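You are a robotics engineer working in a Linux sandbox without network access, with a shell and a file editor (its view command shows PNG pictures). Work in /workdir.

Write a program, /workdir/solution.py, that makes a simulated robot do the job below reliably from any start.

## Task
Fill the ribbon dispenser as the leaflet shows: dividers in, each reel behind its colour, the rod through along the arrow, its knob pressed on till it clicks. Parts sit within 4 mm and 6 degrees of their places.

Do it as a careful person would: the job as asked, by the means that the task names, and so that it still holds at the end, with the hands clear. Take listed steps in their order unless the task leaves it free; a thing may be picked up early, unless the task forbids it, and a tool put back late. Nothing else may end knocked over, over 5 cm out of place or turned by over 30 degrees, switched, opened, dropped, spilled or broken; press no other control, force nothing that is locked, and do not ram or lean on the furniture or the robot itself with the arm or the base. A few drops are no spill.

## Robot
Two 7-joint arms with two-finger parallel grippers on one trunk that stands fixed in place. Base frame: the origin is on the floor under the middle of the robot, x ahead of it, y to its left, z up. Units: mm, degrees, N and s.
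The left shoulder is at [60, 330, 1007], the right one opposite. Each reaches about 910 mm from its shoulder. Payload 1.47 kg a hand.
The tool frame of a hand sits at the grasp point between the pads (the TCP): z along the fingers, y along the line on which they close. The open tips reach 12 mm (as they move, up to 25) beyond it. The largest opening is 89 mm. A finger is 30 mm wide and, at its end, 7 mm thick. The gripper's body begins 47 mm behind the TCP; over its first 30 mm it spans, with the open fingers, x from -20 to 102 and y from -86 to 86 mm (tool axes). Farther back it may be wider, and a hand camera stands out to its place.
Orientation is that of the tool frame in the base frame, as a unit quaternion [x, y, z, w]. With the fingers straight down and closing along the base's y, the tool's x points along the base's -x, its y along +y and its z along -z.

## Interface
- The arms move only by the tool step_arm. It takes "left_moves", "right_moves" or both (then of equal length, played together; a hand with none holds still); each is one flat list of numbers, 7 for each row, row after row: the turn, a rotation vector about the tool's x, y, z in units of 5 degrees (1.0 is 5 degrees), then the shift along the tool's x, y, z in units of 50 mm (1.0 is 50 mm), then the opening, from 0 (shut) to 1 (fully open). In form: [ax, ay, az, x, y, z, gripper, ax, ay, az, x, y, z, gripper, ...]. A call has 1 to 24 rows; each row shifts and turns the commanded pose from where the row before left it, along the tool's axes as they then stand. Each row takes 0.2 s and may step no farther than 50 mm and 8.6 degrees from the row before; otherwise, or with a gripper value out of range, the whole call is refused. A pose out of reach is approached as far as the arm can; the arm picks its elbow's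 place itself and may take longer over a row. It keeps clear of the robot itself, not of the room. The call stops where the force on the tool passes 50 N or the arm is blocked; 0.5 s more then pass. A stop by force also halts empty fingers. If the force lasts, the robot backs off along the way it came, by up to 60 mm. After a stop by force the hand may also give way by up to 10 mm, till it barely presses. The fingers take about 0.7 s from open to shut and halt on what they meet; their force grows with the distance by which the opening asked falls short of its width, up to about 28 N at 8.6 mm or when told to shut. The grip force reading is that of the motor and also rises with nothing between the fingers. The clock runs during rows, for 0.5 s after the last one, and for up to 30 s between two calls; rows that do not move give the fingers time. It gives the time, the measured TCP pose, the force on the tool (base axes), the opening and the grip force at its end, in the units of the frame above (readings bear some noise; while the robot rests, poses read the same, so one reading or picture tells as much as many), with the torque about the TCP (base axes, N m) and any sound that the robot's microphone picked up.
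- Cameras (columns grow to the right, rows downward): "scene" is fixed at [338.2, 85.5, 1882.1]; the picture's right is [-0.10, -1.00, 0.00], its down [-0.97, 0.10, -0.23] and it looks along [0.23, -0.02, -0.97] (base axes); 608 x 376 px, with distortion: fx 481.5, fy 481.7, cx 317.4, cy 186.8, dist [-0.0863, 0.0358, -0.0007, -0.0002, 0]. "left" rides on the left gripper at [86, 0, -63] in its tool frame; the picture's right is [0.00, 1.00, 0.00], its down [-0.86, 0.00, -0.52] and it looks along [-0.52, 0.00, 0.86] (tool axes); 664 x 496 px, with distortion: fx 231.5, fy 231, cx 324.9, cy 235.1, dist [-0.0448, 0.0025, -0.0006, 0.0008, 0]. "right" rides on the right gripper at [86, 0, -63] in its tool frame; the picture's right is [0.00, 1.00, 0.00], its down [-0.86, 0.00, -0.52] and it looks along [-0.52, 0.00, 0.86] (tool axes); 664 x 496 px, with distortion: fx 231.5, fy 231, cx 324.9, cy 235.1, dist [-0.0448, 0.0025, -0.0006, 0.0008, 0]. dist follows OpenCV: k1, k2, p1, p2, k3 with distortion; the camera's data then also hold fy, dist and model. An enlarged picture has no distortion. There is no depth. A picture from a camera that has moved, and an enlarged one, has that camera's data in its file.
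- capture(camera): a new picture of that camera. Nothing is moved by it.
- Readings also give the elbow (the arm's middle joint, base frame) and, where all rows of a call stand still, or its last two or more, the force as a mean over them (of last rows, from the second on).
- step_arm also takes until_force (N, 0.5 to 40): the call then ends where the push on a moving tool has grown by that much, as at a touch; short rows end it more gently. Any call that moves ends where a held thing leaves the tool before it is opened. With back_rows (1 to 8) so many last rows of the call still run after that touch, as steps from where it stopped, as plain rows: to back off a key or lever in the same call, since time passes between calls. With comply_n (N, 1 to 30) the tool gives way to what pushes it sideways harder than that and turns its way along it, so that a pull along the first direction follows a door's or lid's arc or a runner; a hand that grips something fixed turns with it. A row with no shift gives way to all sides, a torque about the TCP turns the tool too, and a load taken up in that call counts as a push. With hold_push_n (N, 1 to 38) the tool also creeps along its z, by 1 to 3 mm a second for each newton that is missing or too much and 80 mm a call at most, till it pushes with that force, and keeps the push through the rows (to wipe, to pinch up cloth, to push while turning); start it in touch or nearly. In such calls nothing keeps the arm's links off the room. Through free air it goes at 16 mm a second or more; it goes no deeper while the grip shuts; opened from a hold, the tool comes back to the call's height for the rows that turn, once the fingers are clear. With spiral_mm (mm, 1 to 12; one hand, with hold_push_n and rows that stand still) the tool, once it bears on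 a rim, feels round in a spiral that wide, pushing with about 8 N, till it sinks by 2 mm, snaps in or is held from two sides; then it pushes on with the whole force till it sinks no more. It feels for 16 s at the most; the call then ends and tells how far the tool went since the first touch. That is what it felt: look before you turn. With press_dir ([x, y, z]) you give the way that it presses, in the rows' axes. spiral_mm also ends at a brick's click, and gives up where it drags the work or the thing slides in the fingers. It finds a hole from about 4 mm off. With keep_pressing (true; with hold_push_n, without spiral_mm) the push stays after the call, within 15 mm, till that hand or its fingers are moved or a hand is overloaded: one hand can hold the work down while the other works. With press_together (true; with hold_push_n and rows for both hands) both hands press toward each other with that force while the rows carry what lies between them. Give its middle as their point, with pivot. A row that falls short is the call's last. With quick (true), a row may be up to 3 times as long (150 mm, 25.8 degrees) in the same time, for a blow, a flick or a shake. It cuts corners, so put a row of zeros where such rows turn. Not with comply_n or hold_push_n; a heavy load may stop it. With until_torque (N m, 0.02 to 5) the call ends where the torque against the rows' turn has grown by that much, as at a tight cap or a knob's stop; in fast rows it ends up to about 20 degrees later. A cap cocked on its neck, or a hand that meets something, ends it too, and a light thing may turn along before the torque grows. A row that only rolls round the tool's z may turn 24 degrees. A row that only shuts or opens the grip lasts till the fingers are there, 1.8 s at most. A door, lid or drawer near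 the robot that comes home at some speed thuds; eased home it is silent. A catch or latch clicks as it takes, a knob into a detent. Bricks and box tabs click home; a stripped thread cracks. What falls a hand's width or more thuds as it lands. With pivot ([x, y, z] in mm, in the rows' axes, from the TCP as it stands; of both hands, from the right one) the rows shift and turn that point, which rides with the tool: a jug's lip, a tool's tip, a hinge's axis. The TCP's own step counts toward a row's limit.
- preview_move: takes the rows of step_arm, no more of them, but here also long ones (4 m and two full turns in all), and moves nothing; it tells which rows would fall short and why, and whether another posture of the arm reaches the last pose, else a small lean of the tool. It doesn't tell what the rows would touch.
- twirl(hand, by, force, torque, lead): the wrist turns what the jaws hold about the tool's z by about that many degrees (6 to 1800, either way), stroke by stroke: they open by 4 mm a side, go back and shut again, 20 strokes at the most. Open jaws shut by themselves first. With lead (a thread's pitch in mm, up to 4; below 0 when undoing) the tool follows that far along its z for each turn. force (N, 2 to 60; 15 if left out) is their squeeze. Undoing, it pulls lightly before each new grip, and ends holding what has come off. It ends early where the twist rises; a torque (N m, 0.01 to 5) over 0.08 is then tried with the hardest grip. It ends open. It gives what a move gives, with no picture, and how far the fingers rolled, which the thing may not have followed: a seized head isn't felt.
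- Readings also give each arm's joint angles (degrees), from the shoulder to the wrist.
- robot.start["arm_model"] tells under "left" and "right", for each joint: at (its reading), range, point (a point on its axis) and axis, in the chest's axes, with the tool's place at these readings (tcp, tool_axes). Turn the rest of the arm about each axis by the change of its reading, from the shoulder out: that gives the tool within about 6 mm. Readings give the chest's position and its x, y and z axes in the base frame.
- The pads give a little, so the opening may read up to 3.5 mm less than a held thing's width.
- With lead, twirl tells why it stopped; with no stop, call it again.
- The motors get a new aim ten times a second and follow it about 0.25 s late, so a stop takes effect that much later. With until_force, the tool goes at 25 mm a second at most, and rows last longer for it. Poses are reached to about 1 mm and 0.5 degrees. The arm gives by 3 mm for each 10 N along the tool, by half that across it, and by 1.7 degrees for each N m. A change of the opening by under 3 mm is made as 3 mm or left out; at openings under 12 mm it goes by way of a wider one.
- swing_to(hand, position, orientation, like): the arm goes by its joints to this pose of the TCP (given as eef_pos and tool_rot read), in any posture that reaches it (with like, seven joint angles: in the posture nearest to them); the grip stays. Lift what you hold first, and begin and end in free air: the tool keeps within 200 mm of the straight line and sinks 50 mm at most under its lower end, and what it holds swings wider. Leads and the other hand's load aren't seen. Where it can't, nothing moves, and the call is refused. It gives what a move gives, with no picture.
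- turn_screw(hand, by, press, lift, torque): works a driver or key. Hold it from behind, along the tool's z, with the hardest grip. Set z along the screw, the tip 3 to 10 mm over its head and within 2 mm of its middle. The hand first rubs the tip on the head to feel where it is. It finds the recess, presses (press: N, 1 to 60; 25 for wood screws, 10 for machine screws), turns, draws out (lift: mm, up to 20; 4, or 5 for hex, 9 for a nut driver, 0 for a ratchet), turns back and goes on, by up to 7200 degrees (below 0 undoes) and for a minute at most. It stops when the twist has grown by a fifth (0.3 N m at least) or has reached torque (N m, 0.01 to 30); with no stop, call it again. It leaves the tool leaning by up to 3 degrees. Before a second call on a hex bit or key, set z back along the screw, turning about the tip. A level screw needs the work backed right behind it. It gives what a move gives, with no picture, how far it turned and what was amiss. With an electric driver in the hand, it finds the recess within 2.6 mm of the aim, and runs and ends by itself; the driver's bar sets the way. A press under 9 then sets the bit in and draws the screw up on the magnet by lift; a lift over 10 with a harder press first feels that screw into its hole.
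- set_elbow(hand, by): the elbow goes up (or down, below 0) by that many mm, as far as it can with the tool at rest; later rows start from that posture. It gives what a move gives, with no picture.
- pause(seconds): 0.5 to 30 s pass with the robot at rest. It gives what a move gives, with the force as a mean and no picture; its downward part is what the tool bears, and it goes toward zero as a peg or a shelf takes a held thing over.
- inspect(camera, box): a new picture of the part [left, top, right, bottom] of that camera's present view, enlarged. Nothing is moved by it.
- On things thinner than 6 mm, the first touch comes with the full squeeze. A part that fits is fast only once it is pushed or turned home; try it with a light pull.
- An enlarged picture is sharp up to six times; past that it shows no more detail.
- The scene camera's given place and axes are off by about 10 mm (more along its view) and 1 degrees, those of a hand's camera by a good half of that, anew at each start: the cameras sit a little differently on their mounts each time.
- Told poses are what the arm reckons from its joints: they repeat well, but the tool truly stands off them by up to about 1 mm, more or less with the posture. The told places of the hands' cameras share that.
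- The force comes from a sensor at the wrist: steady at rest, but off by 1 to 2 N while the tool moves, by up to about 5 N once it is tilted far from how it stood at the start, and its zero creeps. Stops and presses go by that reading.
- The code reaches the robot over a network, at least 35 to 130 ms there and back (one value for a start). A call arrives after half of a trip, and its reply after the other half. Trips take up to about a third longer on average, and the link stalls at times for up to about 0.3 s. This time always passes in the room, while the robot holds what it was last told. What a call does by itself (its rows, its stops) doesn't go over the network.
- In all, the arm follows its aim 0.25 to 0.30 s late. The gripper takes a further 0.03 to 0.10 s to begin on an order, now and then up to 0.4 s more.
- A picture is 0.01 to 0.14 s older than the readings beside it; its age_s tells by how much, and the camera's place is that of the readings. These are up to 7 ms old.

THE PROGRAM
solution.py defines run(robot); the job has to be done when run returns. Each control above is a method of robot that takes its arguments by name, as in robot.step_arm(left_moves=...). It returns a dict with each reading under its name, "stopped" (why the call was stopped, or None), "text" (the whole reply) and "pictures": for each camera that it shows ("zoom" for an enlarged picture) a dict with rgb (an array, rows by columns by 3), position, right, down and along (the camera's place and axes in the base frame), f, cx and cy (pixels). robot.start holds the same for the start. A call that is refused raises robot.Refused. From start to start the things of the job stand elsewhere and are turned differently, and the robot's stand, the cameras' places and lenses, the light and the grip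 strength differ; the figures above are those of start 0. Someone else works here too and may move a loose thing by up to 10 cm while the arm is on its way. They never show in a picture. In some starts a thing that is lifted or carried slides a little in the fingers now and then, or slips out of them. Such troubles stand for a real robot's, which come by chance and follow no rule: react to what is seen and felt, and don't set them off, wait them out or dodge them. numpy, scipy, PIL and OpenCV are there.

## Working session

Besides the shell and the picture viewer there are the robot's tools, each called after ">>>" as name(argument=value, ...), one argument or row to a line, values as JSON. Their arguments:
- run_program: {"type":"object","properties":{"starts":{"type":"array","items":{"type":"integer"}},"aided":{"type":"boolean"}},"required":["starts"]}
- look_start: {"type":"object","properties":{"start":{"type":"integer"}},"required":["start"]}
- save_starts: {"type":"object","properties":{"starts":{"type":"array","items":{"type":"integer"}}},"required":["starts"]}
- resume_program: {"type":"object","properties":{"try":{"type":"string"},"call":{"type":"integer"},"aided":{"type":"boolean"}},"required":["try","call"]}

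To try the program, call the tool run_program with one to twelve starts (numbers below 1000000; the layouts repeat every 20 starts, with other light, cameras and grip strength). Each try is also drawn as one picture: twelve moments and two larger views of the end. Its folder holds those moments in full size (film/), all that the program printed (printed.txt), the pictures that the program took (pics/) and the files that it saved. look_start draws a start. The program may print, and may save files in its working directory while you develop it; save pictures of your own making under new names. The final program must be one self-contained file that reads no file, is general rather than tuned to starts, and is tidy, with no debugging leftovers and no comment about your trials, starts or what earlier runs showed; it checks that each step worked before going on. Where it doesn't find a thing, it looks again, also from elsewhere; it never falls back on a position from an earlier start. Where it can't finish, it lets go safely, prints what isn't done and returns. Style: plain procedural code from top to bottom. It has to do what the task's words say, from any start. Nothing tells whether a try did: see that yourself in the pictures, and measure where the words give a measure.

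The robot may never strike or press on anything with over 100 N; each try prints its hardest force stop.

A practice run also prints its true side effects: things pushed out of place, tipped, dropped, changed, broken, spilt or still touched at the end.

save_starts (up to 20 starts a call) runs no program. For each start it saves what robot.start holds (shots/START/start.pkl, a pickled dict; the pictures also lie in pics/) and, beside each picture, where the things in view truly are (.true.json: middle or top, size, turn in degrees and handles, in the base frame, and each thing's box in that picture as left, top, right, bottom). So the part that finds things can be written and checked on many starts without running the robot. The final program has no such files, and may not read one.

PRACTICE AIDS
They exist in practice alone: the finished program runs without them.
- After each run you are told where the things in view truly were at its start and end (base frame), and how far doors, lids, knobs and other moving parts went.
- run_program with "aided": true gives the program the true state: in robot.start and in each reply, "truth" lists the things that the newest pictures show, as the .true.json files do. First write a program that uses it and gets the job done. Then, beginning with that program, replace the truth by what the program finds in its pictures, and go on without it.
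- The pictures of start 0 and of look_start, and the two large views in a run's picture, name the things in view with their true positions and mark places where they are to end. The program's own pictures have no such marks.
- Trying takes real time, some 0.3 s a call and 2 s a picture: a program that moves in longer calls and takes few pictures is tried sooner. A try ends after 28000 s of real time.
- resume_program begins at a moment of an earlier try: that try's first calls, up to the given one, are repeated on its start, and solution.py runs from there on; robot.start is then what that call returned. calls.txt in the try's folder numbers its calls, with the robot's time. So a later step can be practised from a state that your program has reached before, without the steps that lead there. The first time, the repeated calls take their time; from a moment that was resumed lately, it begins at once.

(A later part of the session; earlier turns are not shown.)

View /workdir/runs/054_start243/film.png

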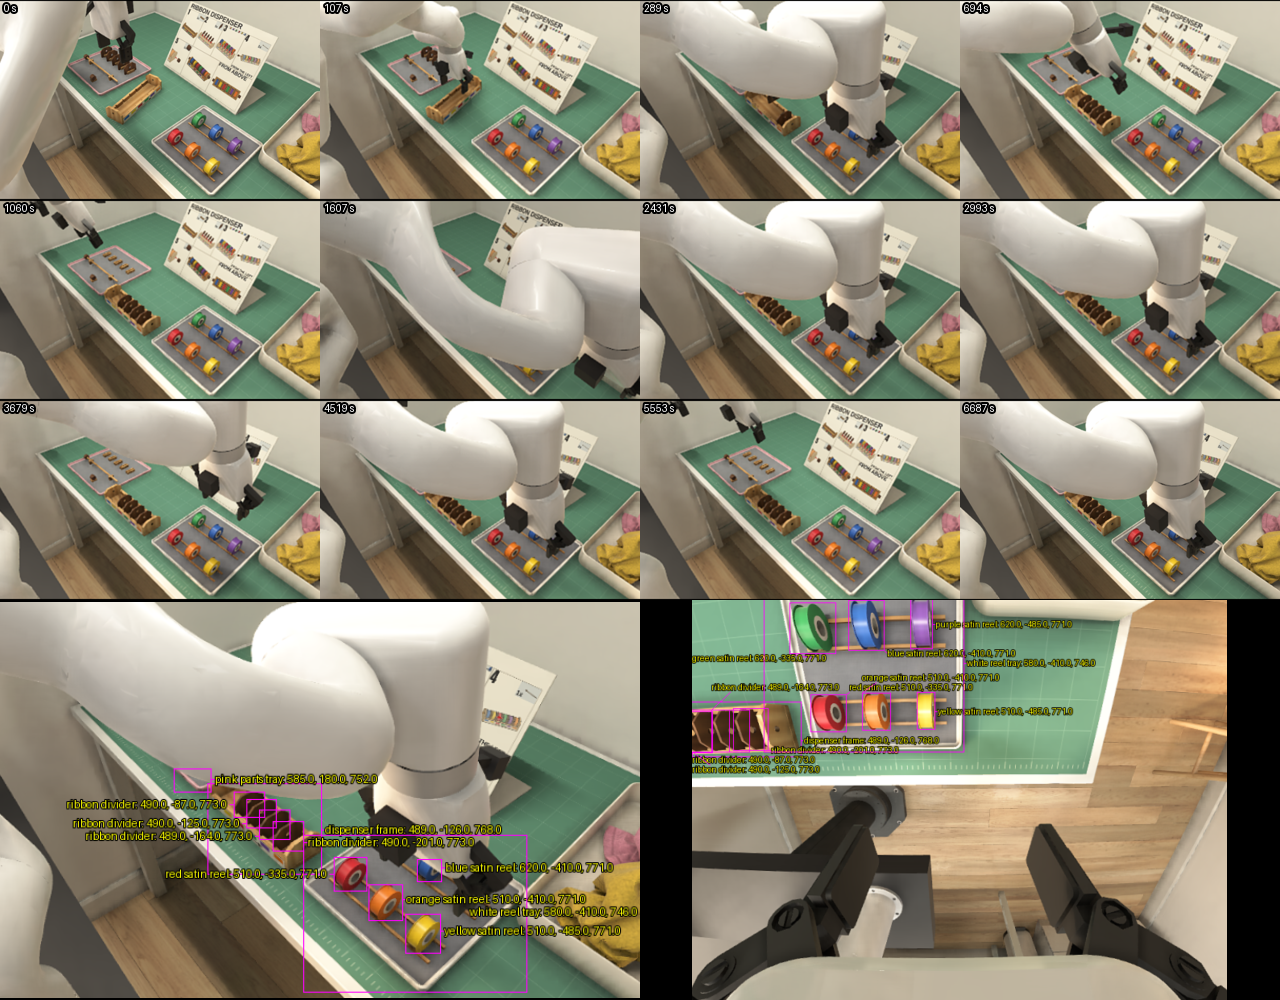

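View /workdir/runs/054_start240/film.png

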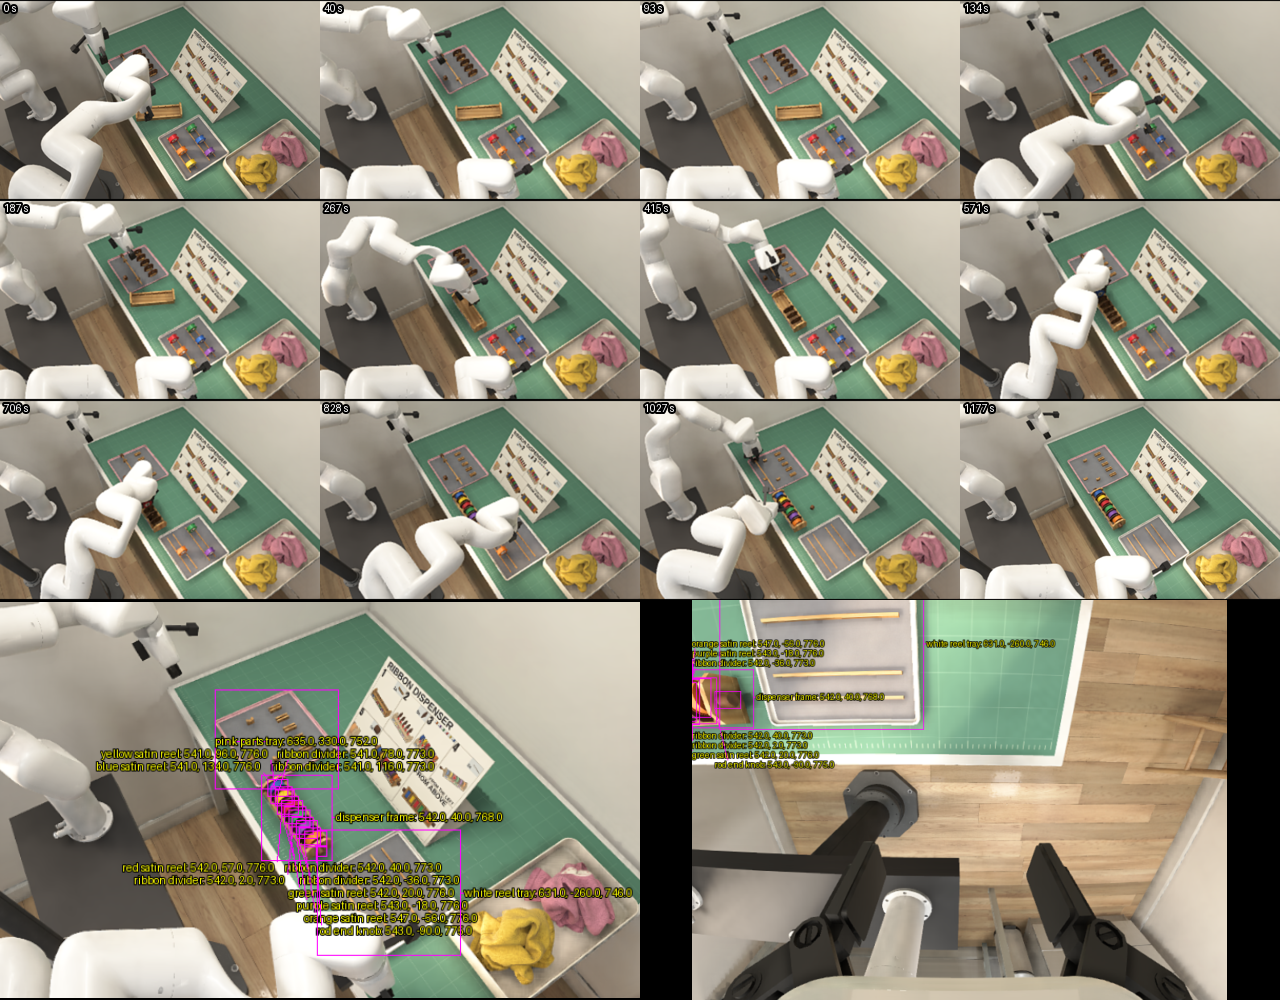

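```bash
cd /workdir && cat src/f_steps.py src/z_run.py
```

```text
# ---------------------------------------------------------------- the steps of the job

def find_frame():
    """Search for the frame; its x stays at the end that it was nearer to."""
    part = new_part("frame", "frame", 0, STATE["frame"][1, 3])
    at = find(part)
    at = at if at[:3, 0] @ STATE["frame"][:3, 0] > 0 else at @ ABOUT
    STATE["frame"], STATE["seated"]["frame"] = pose(at[:3, 3], (0, 0, bearing(at[:3, 0]))), part


def workplace():
    """Where the frame is filled: between the trays, arrow to the right, its line passing beside the rod's forks."""
    survey()
    band = abs(GRID[:, 0, 0] - STATE["front"] - 190) < 110
    beside = ~over_frame(GRID[band], 15)
    covered = (beside & (STATE["heights"][band] > 1)).sum(0) > 0.6 * beside.sum(0)
    trays = GRID[0, binary_opening(covered, np.ones(15)), 1]
    middles = ((trays[1:] + trays[:-1]) / 2)[np.diff(trays) > 2 * HALF]
    if not len(middles):
        raise RuntimeError("there is no room between the trays")
    middle = min(middles, key=lambda y: abs(y - STATE["frame"][1, 3]))
    places = [pose((STATE["forks"] + x, middle + y, STATE["table"] + AXIS), (0, 0, -90))
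              for x in (50, -55) for y in (0, -10, 10)]
    ends = [(KINDS[kind], pose((x, 0, 50))) for kind, x in (("divider", SLOTS[-1]), ("reel", BAYS[0]))]
    return min(places, key=lambda at: max(605, *(stretch(kind["hand"], at @ end @ kind["grip"]) for kind, end in ends)))


def move_frame():
    """Grip the frame across, lift it just over the trays' rims, bring it to its workplace and turn it there."""
    goal = STATE["workplace"] = workplace()
    frame, part = STATE["frame"], STATE["seated"]["frame"]
    choices = [(hand, grasp((x, 0, -24), heading, 0, 74)) for x in (0, -25, 25, -50, 50, -75, 75)
               for hand in HANDS for heading in (0, 180)]
    for hand, grip in sorted(choices, key=lambda c: abs(c[1][0, 3]) + stretch(c[0], frame @ c[1]) / 20):
        first, last = twist(hand, frame @ grip), twist(hand, goal @ grip)
        if abs(last - first) < 215 and abs(first) < 170 and all(reaches(hand, m @ grip) for m in (frame, goal)):
            break
    else:
        raise RuntimeError("no hand reaches the frame")
    park(OTHER[hand])
    travel(hand, shifted(frame @ grip, (0, 0, 130)), 89)
    locate_frame(hand)
    frame = STATE["frame"]
    go(hand, shifted(frame @ grip, (0, 0, 55)))
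    locate_frame(hand)
    if (abs(inv(frame) @ STATE["frame"])[:2, 3] > (20, 4)).any():
        raise RuntimeError("the frame has been moved")
    if not move(hand, frame @ grip, step=10, until_force=5) or abs(jaws(hand, 63) - 74) > 3:
        raise RuntimeError("the fingers did not shut on the frame")
    STATE["held"][hand] = (part, inv(grip))
    way = (frame, shifted(frame, (*(goal - frame)[:2, 3], 0)), shifted(goal, (0, 0, (frame - goal)[2, 3])))
    steer(hand, *(shifted(m, (0, 0, 19)) for m in way), step=16)
    steer(hand, shifted(goal, (0, 0, -1)), step=4, until_force=4)
    frame = tool(hand) @ inv(grip)
    STATE["frame"] = pose(frame[:3, 3], (0, 0, bearing(frame[:3, 0])))
    release(hand, 15)


def prepare():
    """Find the rod's forks and the frame, and read its label. Gives the colours along the arrow."""
    survey()
    STATE["forks"] = find(new_part("rod", "rod", 0, 250))[0, 3]
    find_frame()
    if STATE["frame"][0, 1] < 0:
        STATE["frame"] = STATE["frame"] @ ABOUT
    label = read_label()
    if label is None:
        STATE["frame"] = STATE["frame"] @ ABOUT
        move_frame()
        label = read_label()
    if label is None:
        raise RuntimeError("the label can't be read")
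    colours, arrow = label
    STATE["table"], STATE["workplace"][2, 3] = STATE["frame"][2, 3] - AXIS, STATE["frame"][2, 3]
    if arrow < 0:
        STATE["frame"] = STATE["frame"] @ ABOUT
    return colours[::int(arrow)]


def overview(hand):
    """See the whole frame from this hand's side; search for it if it is gone, and bring it back to its place."""
    for _ in range(5):
        try:
            off = inv(STATE["workplace"]) @ STATE["frame"]
            if (abs(off[:3, 3]) > (30, 12, 4)).any() or abs(bearing(off[:3, 0])) > 4:
                move_frame()
            park(OTHER[hand])
            travel(hand, viewpoint(STATE["frame"][:3, 3], -90 * SIDE[hand], 25, 270, 18), 89)
            before, view = STATE["frame"], locate_frame(hand)
            if norm((STATE["frame"] - before)[:3, 3]) < 8:
                return view
        except TROUBLES as trouble:
            let_go(trouble)
            find_frame()
    raise RuntimeError("the frame does not stay in its place")


def check(hand, parts):
    """Look at the frame. A part counts as seated once it sits true in its place, and until it is plainly off it.
    It also has to have been felt to go home, unless it is a reel or the rod and shows clearly."""
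    view = overview(hand)
    for part in parts:
        seat = STATE["frame"] @ part["seat"]
        at, share = fit([(view, part["shape"])], seat, part["play"], part["colour"], COARSE[1:], assembly(part["name"]))
        off = inv(seat) @ at
        true = norm(off[:2, 3]) < 3.2 and abs(off[2, 3]) < 3.5 and off[0, 0] > np.cos(np.radians(5.5))
        if true and share > (part["faint"] + 0.07 if part["home"] else 0.45 if part["kind"] in ("reel", "rod") else 1):
            STATE["seated"][part["name"]] = part
        elif (share < part["faint"] or share > 0.6 and norm(off[:2, 3]) > 4) and not STATE["threaded"]:
            STATE["seated"].pop(part["name"], None)
            part["home"] = False


def insert_divider(part):
    """The left hand lowers it into its slot while the right one watches how it sits in the fingers."""
    fetch(part)
    carry("left", STATE["frame"] @ part["seat"])
    locate_frame("left")
    carry("left", STATE["frame"] @ part["seat"])
    travel("right", viewpoint(apply(STATE["frame"] @ part["seat"], (0, 0, 20)), 90, 50, 230), 89)
    for shifts in ((0, 0.7, -0.7), (0, 1.2, -1.2)):
        steer("left", STATE["frame"] @ part["seat"] @ pose((0, 0, 28)), step=10, until_force=3)
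        views = [locate_frame("left"), look("left", DIVIDER, STATE["frame"] @ part["seat"], 25)]
        STATE["frame"] = fit_frame(views, FINE)[0]
        regard("left", witness("right", DIVIDER, tool("left") @ STATE["held"]["left"][1])[1:])
        seat = STATE["frame"] @ part["seat"]
        for x in shifts:
            steer("left", seat @ pose((x, 0, 20)), step=5, rest=1, until_force=5)
            steer("left", seat @ pose((x, 0, -1)), step=3, until_force=3)
            if (inv(seat) @ tool("left") @ STATE["held"]["left"][1])[2, 3] < 2.8:
                part["home"], STATE["line"] = True, STATE["frame"][2, 3]
                return release("left", 16)
    raise RuntimeError(f"the {part['name']} does not go into its slot")


def insert_reel(part):
    """The right hand sets it between the dividers, where the fingers have only a little room."""
    fetch(part)
    carry("right", STATE["frame"] @ part["seat"])
    at, share = fit_frame([look("right", FRAME, STATE["frame"])])
    if share < 0.45 or abs((inv(STATE["frame"]) @ at)[1, 3]) > 3:
        raise RuntimeError("the frame is not where it was")
    seat = STATE["frame"] @ part["seat"]
    for height in (50, 34):
        go("right", seat @ pose((0, 0, height)) @ part["grip"], step=8, until_force=4)
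    regard("right")
    slid = (part["grip"] @ STATE["held"]["right"][1])[:3, 3]
    for x in slid[0] - np.clip(slid[0], -1, 1) + np.array([0, 1, -1, 2, -2]):
        steer("right", seat @ pose((x, 0, 32)), step=5, rest=1, until_force=8)
        steer("right", seat @ pose((x, 0, -1)), step=4, until_force=3)
        if (inv(seat) @ tool("right") @ STATE["held"]["right"][1])[2, 3] < 5:
            part["home"] = True
            return release("right", 11)
    raise RuntimeError(f"the {part['name']} does not go down between the dividers")


def rod_line(depth):
    """The rod's pose with its tip so far into the frame."""
    return STATE["frame"] @ pose((depth - HALF - ROD_LENGTH, 0, 0))


def clear_line(knob):
    """Lay the knob aside if it lies where the rod and the hand on it have to pass."""
    for _ in range(3):
        at = find(knob)
        x, y, _ = apply(inv(STATE["frame"]), at[:3, 3])
        if abs(y) > 42 or not -HALF - ROD_LENGTH - 80 < x < 0:
            return
        pick(knob, at, passing_grips(knob, face_hole(knob, at)))
    raise RuntimeError("the knob stays in the rod's way")


def hold_frame():
    """The shut right fingers press the frame's far end on the table, so that the rod can't drag it along."""
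    top = STATE["frame"] @ grasp((HALF - 2, 0, 20), 90, 0, 0)
    travel("right", shifted(top, (0, 0, 12)), 0)
    move("right", shifted(top, (0, 0, -6)), step=3, until_force=3)
    if abs(tool("right")[2, 3] - top[2, 3]) > 4:
        raise RuntimeError("the frame is not where it was")
    move("right", rest=5, hold_push_n=12, keep_pressing=True)


def start_rod(part):
    """The left hand threads the rod most of the way; the right one looks at its tip first, then holds the frame."""
    fetch(part)
    STATE["frame"] = pose((*STATE["frame"][:2, 3], STATE["line"]), (0, 0, bearing(STATE["frame"][:3, 0])))
    carry("left", rod_line(-25))
    for heights in ((35, 0), (0,), (0,), (0,)):
        for height in heights:
            if not steer("left", shifted(rod_line(-25), (0, 0, height)), step=8, until_force=3):
                raise RuntimeError("the rod met something before the frame")
            views, tip = [], apply(rod_line(-25), (ROD_LENGTH, 0, height))
            for heading, slope in ((65, 15), (50, 45)):
                places = [viewpoint(tip, heading + turn, slope, 240) for turn in (0, 6, 12, 18)]
                travel("right", max(places, key=lambda m: reaches("right", m)), 89)
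                views += witness("right", REEL, pose(tip))
            regard("left", views)
        hold_frame()
        steer("left", rod_line(-6), step=8)
        steer("left", rod_line(205), step=8, until_force=5)
        if (inv(rod_line(0)) @ tool("left") @ STATE["held"]["left"][1])[0, 3] > 150:
            STATE["threaded"] = True
            return release("left", 16)
        steer("left", rod_line(-25), step=10)
    raise RuntimeError("the rod does not go through")


def behind_head(depth):
    """The tool pose at which the shut left fingers just touch the rod's head."""
    return rod_line(depth) @ grasp((-18 - 15, 0, -9), 180, 0, 0)


def insert_rod(part):
    """Thread the rod, then push it home with shut fingers, so that it finds the last hole by itself."""
    if STATE["threaded"]:
        hold_frame()
    else:
        clear_line(part["knob"])
        start_rod(part)
    travel("left", shifted(behind_head(135), (0, 0, 50)), 0)
    go("left", behind_head(135), step=10, until_force=4)
    if move("left", behind_head(ROD_LENGTH - 6), step=8, until_force=6):
        move("left", behind_head(ROD_LENGTH + 3), step=2, until_force=6)
    part["home"] = norm((tool("left") - behind_head(ROD_LENGTH))[:3, 3]) < 3.5
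    move("left", shifted(aim("left"), (0, 10, 0)), shifted(aim("left"), (0, 10, 70)), step=15)
    park("right")


def press_knob(part):
    """The right hand presses the knob on till it snaps, against the left one behind the rod's head."""
    fetch(part)
    carry("right", STATE["frame"] @ part["seat"] @ pose((24, 0, 0)))
    travel("left", shifted(behind_head(ROD_LENGTH - 8), (0, 0, 50)), 0)
    go("left", behind_head(ROD_LENGTH - 8), step=8, until_force=4)
    go("left", behind_head(ROD_LENGTH), step=8)
    steer("right", STATE["frame"] @ part["seat"] @ pose((24, 0, 0)), step=8, until_force=3)
    for _ in range(3):
        locate_frame("right")
        regard("right")
        seat, STATE["heard"] = STATE["frame"] @ part["seat"], ""
        idle = reading("right", "ft_force")[1]
        steer("right", seat @ pose((18, 0, 0)), step=5, rest=1)
        for gap in range(3, -30, -3):
            steer("right", seat @ pose((gap, 0, 0)), step=2, until_force=25)
            if "snap" in STATE["heard"] or abs(reading("right", "ft_force")[1] - idle) > 26:
                break
        if "snap" in STATE["heard"]:
            part["home"] = True
            move("left", behind_head(ROD_LENGTH - 25), step=4)
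            travelled = (inv(seat) @ tool("right") @ STATE["held"]["right"][1])[0, 3]
            STATE["frame"] = STATE["frame"] @ pose((travelled, 0, 0))
            return release("right", 16)
        steer("right", seat @ pose((24, 0, 0)), step=5)
        steer("right", seat @ pose((24, 0, 0)))
    raise RuntimeError("the knob does not click")


def begin(robot):
    STATE.clear()
    STATE.update(robot=robot, reading=dict(robot.start), heard="", table=740.0, front=380, seated={}, held={},
                 failed=[], threaded=False, frame=pose((500, 0, 776), (0, 0, -90)), workplace=pose(),
                 heights=np.full(GRID.shape[:2], 62.0), opening={hand: 1.0 for hand in HANDS},
                 mount={hand: MOUNT for hand in HANDS}, white={hand: np.ones(3, np.float32) for hand in HANDS})
    STATE["aim"] = {hand: tool(hand) for hand in HANDS}


def persist(step, *arguments):
    """Do a step; after a trouble, let go and begin it anew."""
    for _ in range(6):
        try:
            return step(*arguments)
        except TROUBLES as trouble:
            let_go(trouble)
    raise RuntimeError("too many troubles")


def install(part, parts):
    """Put the part in, and look whether it and those before it sit in their places; in doubt, from both sides."""
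    steps = {"divider": insert_divider, "reel": insert_reel, "rod": insert_rod, "knob": press_knob}
    hands = [part["hand"]]
    try:
        steps[part["kind"]](part)
        hands.append(OTHER[part["hand"]])
    except TROUBLES as trouble:
        let_go(trouble)
    for hand in hands:
        persist(check, hand, parts)
        if part["name"] in STATE["seated"]:
            break


def run(robot):
    begin(robot)
    parts, tries = [], []
    try:
        for hand in HANDS:
            park(OTHER[hand])
            persist(calibrate, hand)
        colours = persist(prepare)
        persist(overview, "left")
        left, right = STATE["workplace"][1, 3] + (260, -270)
        parts += [new_part(f"divider {n}", "divider", x, left) for n, x in enumerate(SLOTS[::-1], 1)]
        parts += [new_part(f"{colour} reel", "reel", x, right, colour=colour) for colour, x in zip(colours, BAYS)]
        knob = new_part("knob", "knob", HALF + 10.5, left)
        parts += [new_part("rod", "rod", -HALF, left, knob=knob), knob]
        while missing := [index for index, part in enumerate(parts) if part["name"] not in STATE["seated"]]:
            tries.append(missing[0])
            if tries.count(missing[0]) > 20:
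                raise RuntimeError(f"the {parts[missing[0]]['name']} does not go into its place")
            install(parts[missing[0]], parts[:max(tries) + 1])
        print("The dispenser is filled.")
    except TROUBLES as trouble:
        undone = [part["name"] for part in parts if part["name"] not in STATE["seated"]] or ["everything"]
        print(f"Stopped: {trouble}. Not done: {', '.join(undone)}.")
    try:
        let_go()
    except TROUBLES as trouble:
        print(f"The hands are not clear: {trouble}.")
```

```bash
cd /workdir && ls runs/054_start240 runs/054_start240/film; ls runs/054_start240/pics | tail -12; tail -30 runs/054_start240/calls.txt | cut -c1-200
```

```text
runs/054_start240:
calls.txt
film
film.png
pics
printed.txt
solution.py

runs/054_start240/film:
00_0s.png
01_40s.png
02_93s.png
03_134s.png
04_187s.png
05_267s.png
06_415s.png
07_571s.png
08_706s.png
09_828s.png
10_1027s.png
11_1177s.png
682_zoom.json
682_zoom.png
686_zoom.json
686_zoom.png
692_zoom.json
692_zoom.png
704_zoom.json
704_zoom.png
705_zoom.json
705_zoom.png
721_zoom.json
721_zoom.png
635 1119.8 s step_arm
636 1122.4 s step_arm
637 1123.9 s step_arm
638 1126.4 s step_arm
639 1130.9 s step_arm
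640 1134.5 s swing_to
641 1136.8 s step_arm
642 1139.9 s step_arm
643 1141.3 s step_arm
644 1145.0 s step_arm
645 1145.1 s inspect
646 1145.5 s inspect
647 1146.9 s step_arm
648 1149.6 s step_arm
649 1151.0 s step_arm
650 1152.5 s step_arm
651 1154.2 s step_arm
652 1156.0 s step_arm
653 1158.5 s step_arm
654 1160.0 s step_arm
655 1161.7 s step_arm
656 1163.0 s step_arm
657 1166.4 s swing_to
658 1167.8 s step_arm
659 1168.9 s step_arm
660 1170.6 s swing_to
661 1172.0 s step_arm
662 1172.2 s inspect
663 1175.7 s swing_to
664 1177.2 s step_arm
```

```bash
cd /workdir && cat src/a_base.py src/a_model.py
```

```text
"""Fill the ribbon dispenser: five dividers, six reels in the label's order, the rod along the arrow, then its knob.

Every part is found by fitting its shape to pictures from the hand cameras, measured again in the fingers, put in by
feel and checked in a new picture. What has slipped or been moved is searched for and taken again.
Poses are 4 x 4 matrices in the base frame, in mm; angles are in degrees.
"""

from functools import lru_cache
from itertools import product

import cv2
import numpy as np
from scipy.ndimage import binary_opening
from scipy.optimize import linear_sum_assignment
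from scipy.spatial import ConvexHull
from scipy.spatial.transform import Rotation


# ---------------------------------------------------------------- poses and shapes

def pose(at=(0, 0, 0), turn=(0, 0, 0)):
    """4 x 4 pose from a place (mm) and a rotation vector (degrees)."""
    m = np.eye(4)
    m[:3, :3] = cv2.Rodrigues(np.radians(np.array(turn, float)))[0]
    m[:3, 3] = at
    return m


def inv(m):
    return np.linalg.inv(m)


def apply(m, points):
    return np.asarray(points, float) @ m[:3, :3].T + m[:3, 3]


def turn_of(m):
    return Rotation.from_matrix(m[:3, :3]).as_rotvec(degrees=True)


def norm(v):
    return float(np.linalg.norm(v))


def unit(v):
    return np.asarray(v, float) / np.maximum(np.linalg.norm(v, axis=-1, keepdims=True), 1e-9)


def wrap(angle):
    return (angle + 180) % 360 - 180


def bearing(v):
    return float(np.degrees(np.arctan2(v[1], v[0])))


def lean_of(axis):
    """The angle between a direction and straight up."""
    return float(np.degrees(np.arccos(np.clip(axis[2], -1, 1))))


def solid(corners, gap):
    """Convex body. Each edge sample is a row: point, direction and the normals of the two faces."""
    corners = np.array(corners, float)
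    hull = ConvexHull(corners)
    edges = []
    for i, face in enumerate(hull.simplices):
        for k, j in enumerate(hull.neighbors[i]):
            n1, n2 = hull.equations[i, :3], hull.equations[j, :3]
            if j > i and n1 @ n2 < 0.99999:
                a, b = corners[np.delete(face, k)]
                count = max(1, int(norm(b - a) / gap))
                edges += [[*(a + (b - a) * (t + 0.5) / count), *unit(b - a), *n1, *n2] for t in range(count)]
    return {"corners": [corners], "planes": [np.unique(hull.equations.round(5), axis=0)], "edges": np.array(edges)}


def prism(x0, x1, outline, gap):
    return solid([(x, y, z) for x in (x0, x1) for y, z in outline], gap)


def block(x0, x1, y0, y1, z0, z1, gap=5):
    return prism(x0, x1, [(y0, z0), (y1, z0), (y1, z1), (y0, z1)], gap)


def lathe(profile, gap):
    """Round body about x from (x, radius) pairs."""
    angles = np.arange(32) * np.pi / 16
    return solid([(x, r * np.cos(a), r * np.sin(a)) for x, r in profile for a in angles], gap)


def rim(x, radius, facing):
    """The edge of a round hole about x."""
    rows = [[x, radius * np.cos(a), radius * np.sin(a), 0, -np.sin(a), np.cos(a), facing, 0, 0,
             0, -np.cos(a), -np.sin(a)] for a in np.arange(16) * np.pi / 8]
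    return {"corners": [], "planes": [], "edges": np.array(rows)}


def join(*parts):
    """One shape from several, less the edges where they meet."""
    edges = []
    for part in parts:
        free = np.ones(len(part["edges"]), bool)
        for planes in (p for other in parts if other is not part and part["planes"] for p in other["planes"]):
            free &= (part["edges"][:, :3] @ planes[:, :3].T + planes[:, 3]).max(1) > 0.02
        edges.append(part["edges"][free])
    return {"corners": [c for part in parts for c in part["corners"]],
            "planes": [p for part in parts for p in part["planes"]], "edges": np.vstack(edges)}


def lowest(shape, at):
    return float(apply(at, np.vstack(shape["corners"]))[:, 2].min())


def overlaps(shape, at, points, margin):
    """How many of the shape's pieces hold any of these points."""
    local = apply(inv(at), points)
    return sum(((local @ planes[:, :3].T + planes[:, 3]).max(1) < margin).any() for planes in shape["planes"])


def blocked(shape, points, eye):
    """Which points the shape hides from the eye, all in the shape's own axes."""
    hidden = np.zeros(len(points), bool)
    for planes in shape["planes"]:
        a = points @ planes[:, :3].T + planes[:, 3] + 0.05
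        b = planes[:, :3] @ eye + planes[:, 3] + 0.05
        t = a / np.where(a == b, 1e-9, a - b)
        enter = np.where((a > 0) & (b <= 0), t, 0).max(1)
        leave = np.where((a <= 0) & (b > 0), t, 1).min(1)
        hidden |= (enter < leave) & ~((a > 0) & (b > 0)).any(1)
    return hidden


def gripper(opening):
    """The fingers as the hand's camera sees them, and the edge of the gripper's body where their links lie behind."""
    z = tip_reach(opening)
    parts = []
    for side in (-1, 1):
        y = side * opening / 2
        pad = [(k * x, y + side * t, z - back) for t in (0.05, 2) for k in (-1, 1)
               for x, back in ((14.6, 1.8), (12.8, 0), (14.6, 35.5), (12.8, 37.3))]
        back = join(block(-16, 16, y + side * 2, y + side * 7, z - 39, z - 1.4, 1.5),
                    block(-7.8, 7.8, y + side * 7, y + side * 14, z - 39, z - 10.2, 1.5))
        back["edges"] = back["edges"][back["edges"][:, 2] > z - 27]
        parts += [solid(pad, 1.5), back]
    body = np.array([[24.45, y, -46.5, 0, 1, 0, 0, 0, -1, -1, 0, 0] for y in np.arange(-22, 22.1, 0.8)])
    return join(*parts, {"corners": [], "planes": [], "edges": body[abs(body[:, 1]) > opening / 4 + 7]})


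@lru_cache
def bulk(opening, camera=False):
    """The room that a hand takes, with a little to spare."""
    z = tip_reach(opening)
    parts = [block(-38, 26, -55, 55, -260, -45, 999)] + [block(26, 105, -28, 28, -88, -44, 999)] * camera
    for side in (-1, 1):
        y = side * opening / 2
        parts += [block(-16.8, 16.8, y - side * 0.3, y + side * 8, z - 42, z + 0.8, 999),
                  solid([(x, y + side * t, z - 9.5) for x in (-9, 9) for t in (2, 15)]
                        + [(x, side * t, -46) for x in (-19, 19) for t in (2 + opening / 5, 66 + opening / 4)], 999)]
    return {"planes": [planes for part in parts for planes in part["planes"]]}


def outposts(opening):
    """The points of a hand that would meet something first: finger tips, links, body, camera and wrist."""
    z, y = tip_reach(opening), opening / 2
    half = [(x, y + t, z) for x in (-15, -7.5, 0, 7.5, 15) for t in (1, 7)] + [(x, y + 14, z - 11) for x in (-9, 9)]
    half += [(x, 64 + y / 2, -47) for x in (-20, 20)]
    half += [(-38, y, z) for y in (10, 30, 50) for z in (-90, -115, -140)]
    half += [(102, 25, -47), (102, 25, -85), (-50, 50, -250)]
    return np.array(half + [(x, -y, z) for x, y, z in half])


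def tip_reach(opening):
    """How far the finger tips stand beyond the TCP; the fingers swing on 55 mm links."""
    return float(np.sqrt(55 ** 2 - (opening / 2 - 9) ** 2) - 30.95)


# The parts. Each has its origin on the rod's line, x along that line and z up.
AXIS = 36
HALF = 120
SLOTS = (-76, -38, 0, 38, 76)
BAYS = (-95, -57, -19, 19, 57, 95)
ROD_LENGTH = 254.5
FRAME = join(
    block(-120, 120, -37, 37, -36, -26, 6),
    *[prism(k * 112, k * 120, [(-37, -26), (37, -26), (37, 6), (21, 20), (-21, 20), (-37, 6)], 4) for k in (-1, 1)],
    *[block(-112, 112, k * 32, k * 37, -26, -10.5, 6) for k in (-1, 1)],
    *[block(max(x - 16.5, -112), x + 16.5 + (x > 90) / 2, k * 27.5, k * 32, -26, -11, 4)
      for x in BAYS for k in (-1, 1)],
    *[rim(k * x, 4.5, k * facing) for x, facing in ((112, -1), (120, 1)) for k in (-1, 1)])
DIVIDER = join(prism(-2, 2, [(-28.7, -26), (28.7, -26), (30.9, -23.8), (30.9, 6), (15, 20), (-15, 20), (-30.9, 6),
                             (-30.9, -23.8)], 1.3), rim(-2, 5.5, -1), rim(2, 5.5, 1))
RACK = block(-8, 8, -33, 33, -27, -8)
REEL = join(lathe([(-10, 26), (-9, 26)], 2), lathe([(-9, 23.5), (9, 23.5)], 2), lathe([(9, 26), (10, 26)], 2),
            *[rim(k * 10, r, k) for k in (-1, 1) for r in (9, 14)])
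ROD = join(lathe([(-18, 9), (-16, 11), (-1, 11), (0, 10)], 1.5),
           lathe([(0, 4), (ROD_LENGTH - 5.5, 4), (ROD_LENGTH, 1.8)], 3))
KNOB = join(lathe([(-9.5, 10), (-8.5, 11), (7.5, 11), (9.5, 9)], 1.2), rim(-9.5, 4.9, -1))

# Colours as hue, the doubt in it, and the least and the most saturation.
COLOURS = {"mat": (149, 23, 0.15, 0.46), "wood": (36, 8.5, 0.2, 0.68), "brown": (20.5, 7, 0.18, 0.8),
           "timber": (29, 15, 0.18, 0.68), "red": (-3, 11, 0.42, 1.2), "orange": (25, 10, 0.57, 1.2),
           "yellow": (52, 13, 0.48, 1.2), "green": (125, 18, 0.33, 1.2), "blue": (219, 16, 0.32, 1.2),
           "purple": (270, 20, 0.26, 1.2)}
MAT = np.float32([0.69, 1, 0.871])
RIBBONS = ("red", "orange", "yellow", "green", "blue", "purple")
ABOUT = pose(turn=(0, 0, 180))
```

```bash
cd /workdir && cat src/e_hand.py
```

```text
# ---------------------------------------------------------------- taking, carrying and putting down

def snags(m, opening, heights):
    """How many points of the hand would be among things of these heights; the table, leaflet and wall count most."""
    points = apply(m, outposts(opening))
    x, y, z = (points - (0, 0, STATE["table"])).T
    fixed = (z < -2) | (y > STATE["wall"]) | (x > STATE["back"] + 10 + z / 4)
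    return 100 * fixed.sum() + ((z < heights[cells(points)] - 2) & (x > STATE["front"] + 20)).sum()


def spun(part, at):
    """The poses about its own axis in which a part looks the same as at this one."""
    if part["kind"] == "divider":
        return [at]
    level = at @ pose(turn=(-np.degrees(np.arctan2(at[2, 1], at[2, 2])), 0, 0))
    return [level @ pose(turn=(spin, 0, 0)) for spin in range(0, 360, 20)]


def strikes(m, width):
    """How often the hand would meet the frame, or what sits in it, in shutting on that width at this pose."""
    tips = np.vstack([apply(m, outposts(width + spare)) for spare in (1, 7, 13)])
    hand = bulk(round(width) + 13, True)
    return sum(overlaps(shape, at, tips, 0.3) + overlaps(hand, m, apply(at, shape["edges"][:, :3]), -1.5)
               for shape, at in assembly()) if over_frame(tips, 30).any() else 0


def cost_of(hand, m, width, heights):
    """How awkward a tool pose is for taking something: what the hand may meet, its lean, and earlier failures."""
    lean = lean_of(-m[:3, 2])
    if max(stretch(hand, m), stretch(hand, shifted(m, (0, 0, 85)))) > 630 or abs(m[2, 1]) > 0.7 or lean > 66:
        return 1000
    failed = failures(m) + failures(shifted(m, (0, 0, 65)))
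    fixed, loose = divmod(snags(m, width + 14, heights), 100)
    cost = 100 * fixed + min(loose * (0.7 + 1.3 * (lean > 25) + 3 * setbacks(m)), 60) + lean ** 2 / 150 + 20 * failed
    return cost + 60 * min(strikes(m, width), 2)


def working_grips(part, at):
    """The grips with which a part can go straight into the frame. A reel in there is gripped amid its bay; on the
    rod's head the fingers shift along after a setback, to miss what stands beside it."""
    seat = STATE["frame"] @ part["seat"]
    x, y, _ = apply(inv(STATE["frame"]), at[:3, 3])
    between = part["kind"] == "reel" and abs(x) < HALF and abs(y) < 8 and abs(at[2, 0]) < 0.1
    aside = STATE["frame"][:3, 0] * (min(BAYS, key=lambda bay: abs(bay - x)) - x) * between
    aside += at[:3, 0] * (0, -10, 8, 0, -13)[setbacks(at)] * (part["kind"] == "rod")
    ways = spun(part, at) + ([] if part["entry"] else spun(part, at @ ABOUT))
    return [(norm(turn_of(inv(seat) @ m)) / 20, part["hand"], m, inv(m) @ shifted(m @ part["grip"], aside),
             part["width"], None) for m in ways if m[2, 2] > 0.8]


def aloft(part, at):
    """The same pose clear of the things on the table, even if the part comes to hang lower in the fingers."""
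    return shifted(at, (0, 0, max(0, STATE["table"] + 90 - lowest(part["shape"], at))))


def free_spot(hand, part, held, rest, start):
    """A pose on the bare mat, tilted like rest, to which this hand can bring the part, and where its own hand can
    take it again, upright or so as to stand it up."""
    heights = np.where(over_frame(GRID, 8), 66, cv2.dilate(STATE["heights"], np.ones((3, 3), np.uint8)) * 1.1)
    space = cv2.distanceTransform(np.uint8((heights < 1) & ~in_line(30)), cv2.DIST_L2, 3)[::4, ::4] * CELL
    spots, space = GRID[::4, ::4][space > part["across"] / 2 + 12], space[space > part["across"] / 2 + 12]
    rest = shifted(rest, (0, 0, STATE["table"] - lowest(part["shape"], rest)))
    first = heading_of(start @ inv(held)) - heading_of(rest @ inv(held))
    turns = [pose(turn=(0, 0, first + yaw)) @ rest for yaw in sorted(range(-180, 180, 30), key=abs)]
    far = np.maximum(np.linalg.norm(spots - (60, SIDE[part["hand"]] * 330), axis=1) - 560, 0)
    far += np.maximum(spots[:, 1] - STATE["wall"] + 180, 0)
    order = np.argsort(np.linalg.norm(spots - start[:2, 3], axis=1) - 4 * np.minimum(space, 70) + 2 * far)
    for (x, y), turn in product(spots[order[:250]], turns):
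        at = shifted(turn, (x, y, 0))
        later = at @ part["grip"] if at[2, 2] > 0.9 else aimed(at[:3, 3] + (0, 0, 24), bearing(-at[:3, 2]), 35)
        holds = ((hand, at @ inv(held)), (part["hand"], later))
        if all(max(stretch(h, m), stretch(h, shifted(m, (0, 0, 85)))) < 624 for h, m in holds):
            if all(not snags(m, part["across"] + 14, heights) and reaches(h, m) for h, m in holds):
                if crossing(hand, *(aloft(part, end) @ inv(held) for end in (start, at))):
                    return at
    return None


def off_ground(part, at, grip, width, clear):
    """The grip, raised as far as it takes for the finger tips to be that much above the part's lowest point."""
    tips = apply(at @ grip, [(x, y * width / 2, tip_reach(width)) for x in (-14, 14) for y in (-1, 1)])
    return inv(at) @ shifted(at @ grip, (0, 0, max(0, lowest(part["shape"], at) + clear - tips[:, 2].min())))


def passing_grips(part, at):
    """The grips with which a part can be stood on the mat, or else be laid there in a handier way."""
    grips = [(15, m, part["grip"], part["width"], pose()) for m in spun(part, at) if m[2, 2] > 0.8 and part["rests"]]
    on_mat = lowest(part["shape"], at) < STATE["table"] + 3 and not over_frame(at[:3, 3], 25)
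    for m, (middle, width, depth), flip in product(spun(part, at), part["pinches"], (pose(), ABOUT)):
        for pitch in range(0, 360, 15) if abs((m @ middle)[2, 1]) < 0.7 else ():
            grip = middle @ flip @ grasp((0, 0, 0), 0, pitch, width) @ pose((0, 0, depth))
            for rest in (pose(turn=turn) for turn in part["rests"]):
                lean = lean_of(-(rest @ grip)[:3, 2])
                if max(lean, lean_of(-(m @ grip)[:3, 2])) < 66 and abs((rest @ grip)[2, 1]) < 0.1:
                    cost = 20 + lean ** 2 / 300 + (rest[2, 2] < 0.9) * (35 + 40 * on_mat)
                    grips.append((cost, m, off_ground(part, rest, off_ground(part, m, grip, width, -0.4), width, 1),
                                  width, rest))
    return [(cost + 3 * (hand != part["hand"]), hand, *way) for cost, *way in grips for hand in HANDS]


def rough_grips(part, at):
    """Grips from straight above across any bit of the part, for when no other fits; shutting may turn or shove it."""
    points, grips = apply(at, part["shape"]["edges"][:, :3]), []
    levels = np.arange(points[:, 2].min() + 0.5, points[:, 2].max() - 2, 5) if part["rests"] else ()
    for heading, aside, z in product(range(0, 360, 15), (0, -10, 10, -20, 20), levels):
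        m = aimed((*at[:2, 3], z), heading) @ pose((aside, 0, 0))
        local = apply(inv(m), points)
        local = local[(abs(local[:, 0]) < 15) & (local[:, 2] < -1.5)]
        if len(local) > 15 and np.ptp(local[:, 1]) < 76:
            first, last = (local[k * local[:, 1] > (k * local[:, 1]).max() - 1].mean(0) for k in (-1, 1))
            width, skew = np.ptp(local[:, 1]), 1 - unit(last - first)[1]
            grip = inv(at) @ m @ pose((0, (first + last)[1] / 2, -tip_reach(width)))
            cost = 70 - 15 * setbacks(at) + 150 * skew + norm(apply(m, (first + last) / 2) - at[:3, 3])
            grips += [(cost, hand, at, grip, width, pose(turn=turn_of(at))) for hand in HANDS]
    return grips


def nudge(at):
    """Press the shut fingers on a divider that lies in the frame, and drag it toward the middle."""
    x = apply(inv(STATE["frame"]), at[:3, 3])[0]
    start = STATE["frame"] @ grasp((np.clip(x, 25 - HALF, HALF - 25), 0, -26), 90, 0, 0)
    hand = min(HANDS, key=lambda h: stretch(h, start))
    park(OTHER[hand])
    travel(hand, shifted(start, (0, 0, 55)), 0)
    move(hand, start, step=8, until_force=3)
    move(hand, shifted(aim(hand), -20 * np.sign(x) * STATE["frame"][:3, 0]), step=2, hold_push_n=3)
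    move(hand, shifted(aim(hand), (0, 0, 70)), step=15, rest=0)
    overview(hand)


def make_room(part, at):
    """For a divider that has fallen into the frame: stand the nearest seated one on the mat, or else nudge it."""
    seats = [(norm((STATE["frame"] @ other["seat"] - at)[:2, 3]), name) for name, other in STATE["seated"].items()
             if other["kind"] == "divider"]
    if not seats or min(seats)[0] > 100:
        part["nudges"] += 1
        return nudge(at)
    other = STATE["seated"].pop(min(seats)[1])
    seat = STATE["frame"] @ other["seat"]
    pick(other, seat, passing_grips(other, seat))
    overview("left")


def pick(part, at, grips):
    """Take the part by the best of these grips, and set it on the mat unless that is its working grip.
    For a divider in the frame that only awkward grips fit, make room instead."""
    known = (np.linalg.norm(GRID - at[:2, 3], axis=2) < part["across"] / 2 + 4) | over_frame(GRID, 0)
    heights = np.where(known, 0, STATE["heights"])
    grips = sorted(((cost + cost_of(hand, m @ grip, width, heights), hand, m, grip, width, rest)
                    for cost, hand, m, grip, width, rest in grips), key=lambda g: g[0])
    no_room = []
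    for cost, hand, m, grip, width, rest in grips:
        if part["kind"] == "divider" and over_frame(at[:3, 3], -10) and cost > 65 + 30 * part["nudges"]:
            return make_room(part, at)
        way = None if rest is None else (hand, width, *(rest @ grip)[2, :3].round(1))
        if cost > 180 or way in no_room or not reaches(hand, m @ grip):
            continue
        spot = None if rest is None else free_spot(hand, part, inv(grip), rest, m)
        if rest is None or spot is not None:
            park(OTHER[hand])
            take(hand, part, m, grip, width, exact=rest is None)
            return None if spot is None else put_down(hand, spot)
        no_room.append(way)
    raise RuntimeError(f"the {part['name']} lies where no hand can take it")


def take(hand, part, at, grip, width, exact):
    """Look at the part from close by, go down beside it by feel, shut the fingers and check what they hold.
    Where they shut on a little more than its width, they have its cradle too, and take it higher up.
    In a passing grip their tips may bear on something as they swing in, so the hand gives way."""
    opening, closing = width + (24 if width < 10 else 13), (at @ grip)[:3, 1]
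    up = unit((0, 0, 1) - closing * closing[2])
    travel(hand, shifted(at @ grip, 65 * up), min(opening + 20, 89))
    STATE["failed"].append(at @ grip)
    idle = reading(hand, "ft_force")[2]
    at, share = review(look(hand, part["shape"], at, 20), part, at)
    if share < (0.45 if exact else 0.35):
        raise RuntimeError(f"the {part['name']} is not where it was")
    goal = at @ grip
    go(hand, shifted(goal, 40 * up), opening=opening, rest=1)
    move(hand, goal, step=8, until_force=4)
    if tool(hand)[2, 3] - goal[2, 3] > 3.5:
        x, y, z = apply(inv(tool(hand)) @ at, part["shape"]["edges"][:, :3]).T
        between = y[(abs(x) < 15) & (z < tip_reach(width) - 3)]
        if exact or not len(between) or np.ptp(between) < width - 2:
            raise RuntimeError(f"the fingers met something beside the {part['name']}")
        move(hand, shifted(aim(hand), up * (0.5 + max(tip_reach(width) - tip_reach(opening), 0))), rest=1)
    yielding = {} if exact else {"comply_n": 10}
    if 0.5 < jaws(hand, 0, **yielding) - width < 3.5:
        jaws(hand, opening)
        move(hand, shifted(aim(hand), 2 * up))
        jaws(hand, 0, **yielding)
    least, most = width - 2.5 if exact else 2.5, width + 1.2 if exact or part["kind"] == "knob" else 89
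    if not max(least, 2.4) < reading(hand, "gripper_width") < most:
        raise RuntimeError(f"the fingers did not shut on the {part['name']}")
    held = inv(tool(hand)) @ at
    held[:3, :3], held[1, 3] = inv(grip)[:3, :3], inv(grip)[1, 3]
    STATE["held"][hand] = (part, held)
    part.update(taken=True, home=False)
    STATE["failed"].pop()
    lift(hand, idle)


def fetch(part):
    """End with the part in its own hand, in the grip that it needs."""
    for _ in range(5):
        at = find(part)
        at = face_hole(part, at) if part["kind"] == "knob" else at
        pick(part, at, working_grips(part, at) + passing_grips(part, at) + rough_grips(part, at))
        if part["hand"] in STATE["held"]:
            return
    raise RuntimeError(f"the {part['name']} does not lie so that it can be put in")


def steer(hand, *poses, **options):
    """Move the held part through these poses. True if it got there."""
    part, held = STATE["held"][hand]
    width = reading(hand, "gripper_width")
    there = move(hand, *(at @ inv(held) for at in poses), **options)
    part["near"] = (tool(hand) @ held)[:2, 3]
    if reading(hand, "gripper_width") < max(width - 2.5, 2) and jaws(hand, 0) < 2:
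        del STATE["held"][hand]
        raise RuntimeError(f"the {part['name']} slipped out")
    return there


def carry(hand, at):
    """Bring the held part to above this pose, slowly. What is threaded is first drawn back along the rod's line.
    In a long turn the elbow drifts sideways, so it is set up again on the way."""
    part, held = STATE["held"][hand]
    seat = STATE["frame"] @ part["seat"]
    x, y, z = apply(inv(seat), (aim(hand) @ held)[:3, 3])
    if part["entry"] and abs(y) < 12 and abs(z) < 30 and -0.5 < x / part["entry"] < 1:
        steer(hand, shifted(aim(hand) @ held, seat[:3, 0] * (part["entry"] - x)), step=8)
    way = crossing(hand, *(aloft(part, m) @ inv(held) for m in (aim(hand) @ held, at)))
    if not way:
        raise RuntimeError(f"the {hand} arm has no way to bring the {part['name']} there")
    for first in range(0, len(way), 9):
        if first and abs(reading(hand, "joint angles")[2]) > 6 and posture(hand, aim(hand)) is not None:
            swing(hand, aim(hand))
        leg = way[first:first + 9]
        steer(hand, *(m @ held for m in leg), step=16)
        if norm((leg[-1] - tool(hand))[:3, 3]) > 8:
            raise RuntimeError(f"the {part['name']} did not get to its place")


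def lift(hand, idle):
    """Lift what was just taken. The parts weigh little: if the hand bears more, it sets everything back."""
    (part, held), taken = STATE["held"][hand], aim(hand)
    carry(hand, taken @ held)
    if idle - reading(hand, "ft_force")[2] > 1.5:
        steer(hand, taken @ held, step=8, until_force=5)
        release(hand)
        STATE["failed"].append(taken)
        raise RuntimeError(f"something heavy came up with the {part['name']}")


def regard(hand, views=(), needed=True):
    """Measure how the part sits in the fingers now: it may have slid between the pads, and a long one turned."""
    part, held = STATE["held"][hand]
    now, closing = tool(hand), abs(held[1, :3])
    if part["kind"] != "divider" or not views:
        views = [*views, look(hand, part["shape"], now @ held, 12)]
    down = now[:3, :3].T @ (0, 0, -1)
    turns = {"rod": (0, -2.5, 2.5, -5, 5, -7.5, 7.5, -10, 10), "divider": (0, -10, 10)}.get(part["kind"], (0,))
    tries = [now @ pose(down * slide + (0, 0, 12), (0, turn, 0)) @ pose((0, 0, -12)) @ held
             for slide in (0, 4) for turn in turns]
    freedom = (*3.2 - 3 * closing, *0.25 + 4 * closing * (len(turns) > 1))
    sights = [(view, part["shape"]) for view in views]
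    at, share = best_fit(sights, tries, freedom, part["colour"], assembly(part["name"]))
    if share > 0.35:
        STATE["held"][hand] = (part, inv(now) @ at)
    elif needed:
        raise RuntimeError(f"the {part['name']} does not sit in the fingers as it should")


def release(hand, spare=12):
    STATE["held"].pop(hand, None)
    jaws(hand, min(reading(hand, "gripper_width") + spare, 89))
    move(hand, shifted(aim(hand), (0, 0, 70)), step=15, rest=0)


def put_down(hand, spot):
    """Lower the held part on to the spot by feel, and let go."""
    carry(hand, spot)
    if STATE["held"][hand][0]["kind"] != "divider" or reading(hand, "gripper_width") > 10:
        regard(hand, needed=False)
    if steer(hand, shifted(spot, (0, 0, 20)), step=10, until_force=4, rest=0):
        steer(hand, shifted(spot, (0, 0, -3)), step=3, until_force=2.5)
    release(hand)


def let_go(trouble=None):
    """Put down whatever is held, free the fingers and take the hands away."""
    if trouble:
        print(f"Trouble: {trouble}.")
    for hand in sorted(HANDS, key=lambda h: h in STATE["held"]):
        if hand in STATE["held"] and STATE["held"][hand][0].get("rests"):
            part, held = STATE["held"][hand]
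            at = aim(hand) @ held
            rest = max((pose(turn=turn) for turn in part["rests"]), key=lambda m: m[2, :3] @ at[2, :3])
            spot = free_spot(hand, part, held, rest, at)
            try:
                if spot is not None:
                    put_down(hand, spot)
            except TROUBLES as trouble:
                print(f"Trouble: {trouble}.")
        if hand in STATE["held"]:
            move(hand, shifted(aim(hand), (0, 0, STATE["table"] - aim(hand)[2, 3])), step=5, until_force=3)
        if aim(hand)[2, 3] < STATE["table"] + 160:
            release(hand)
        park(hand)
```

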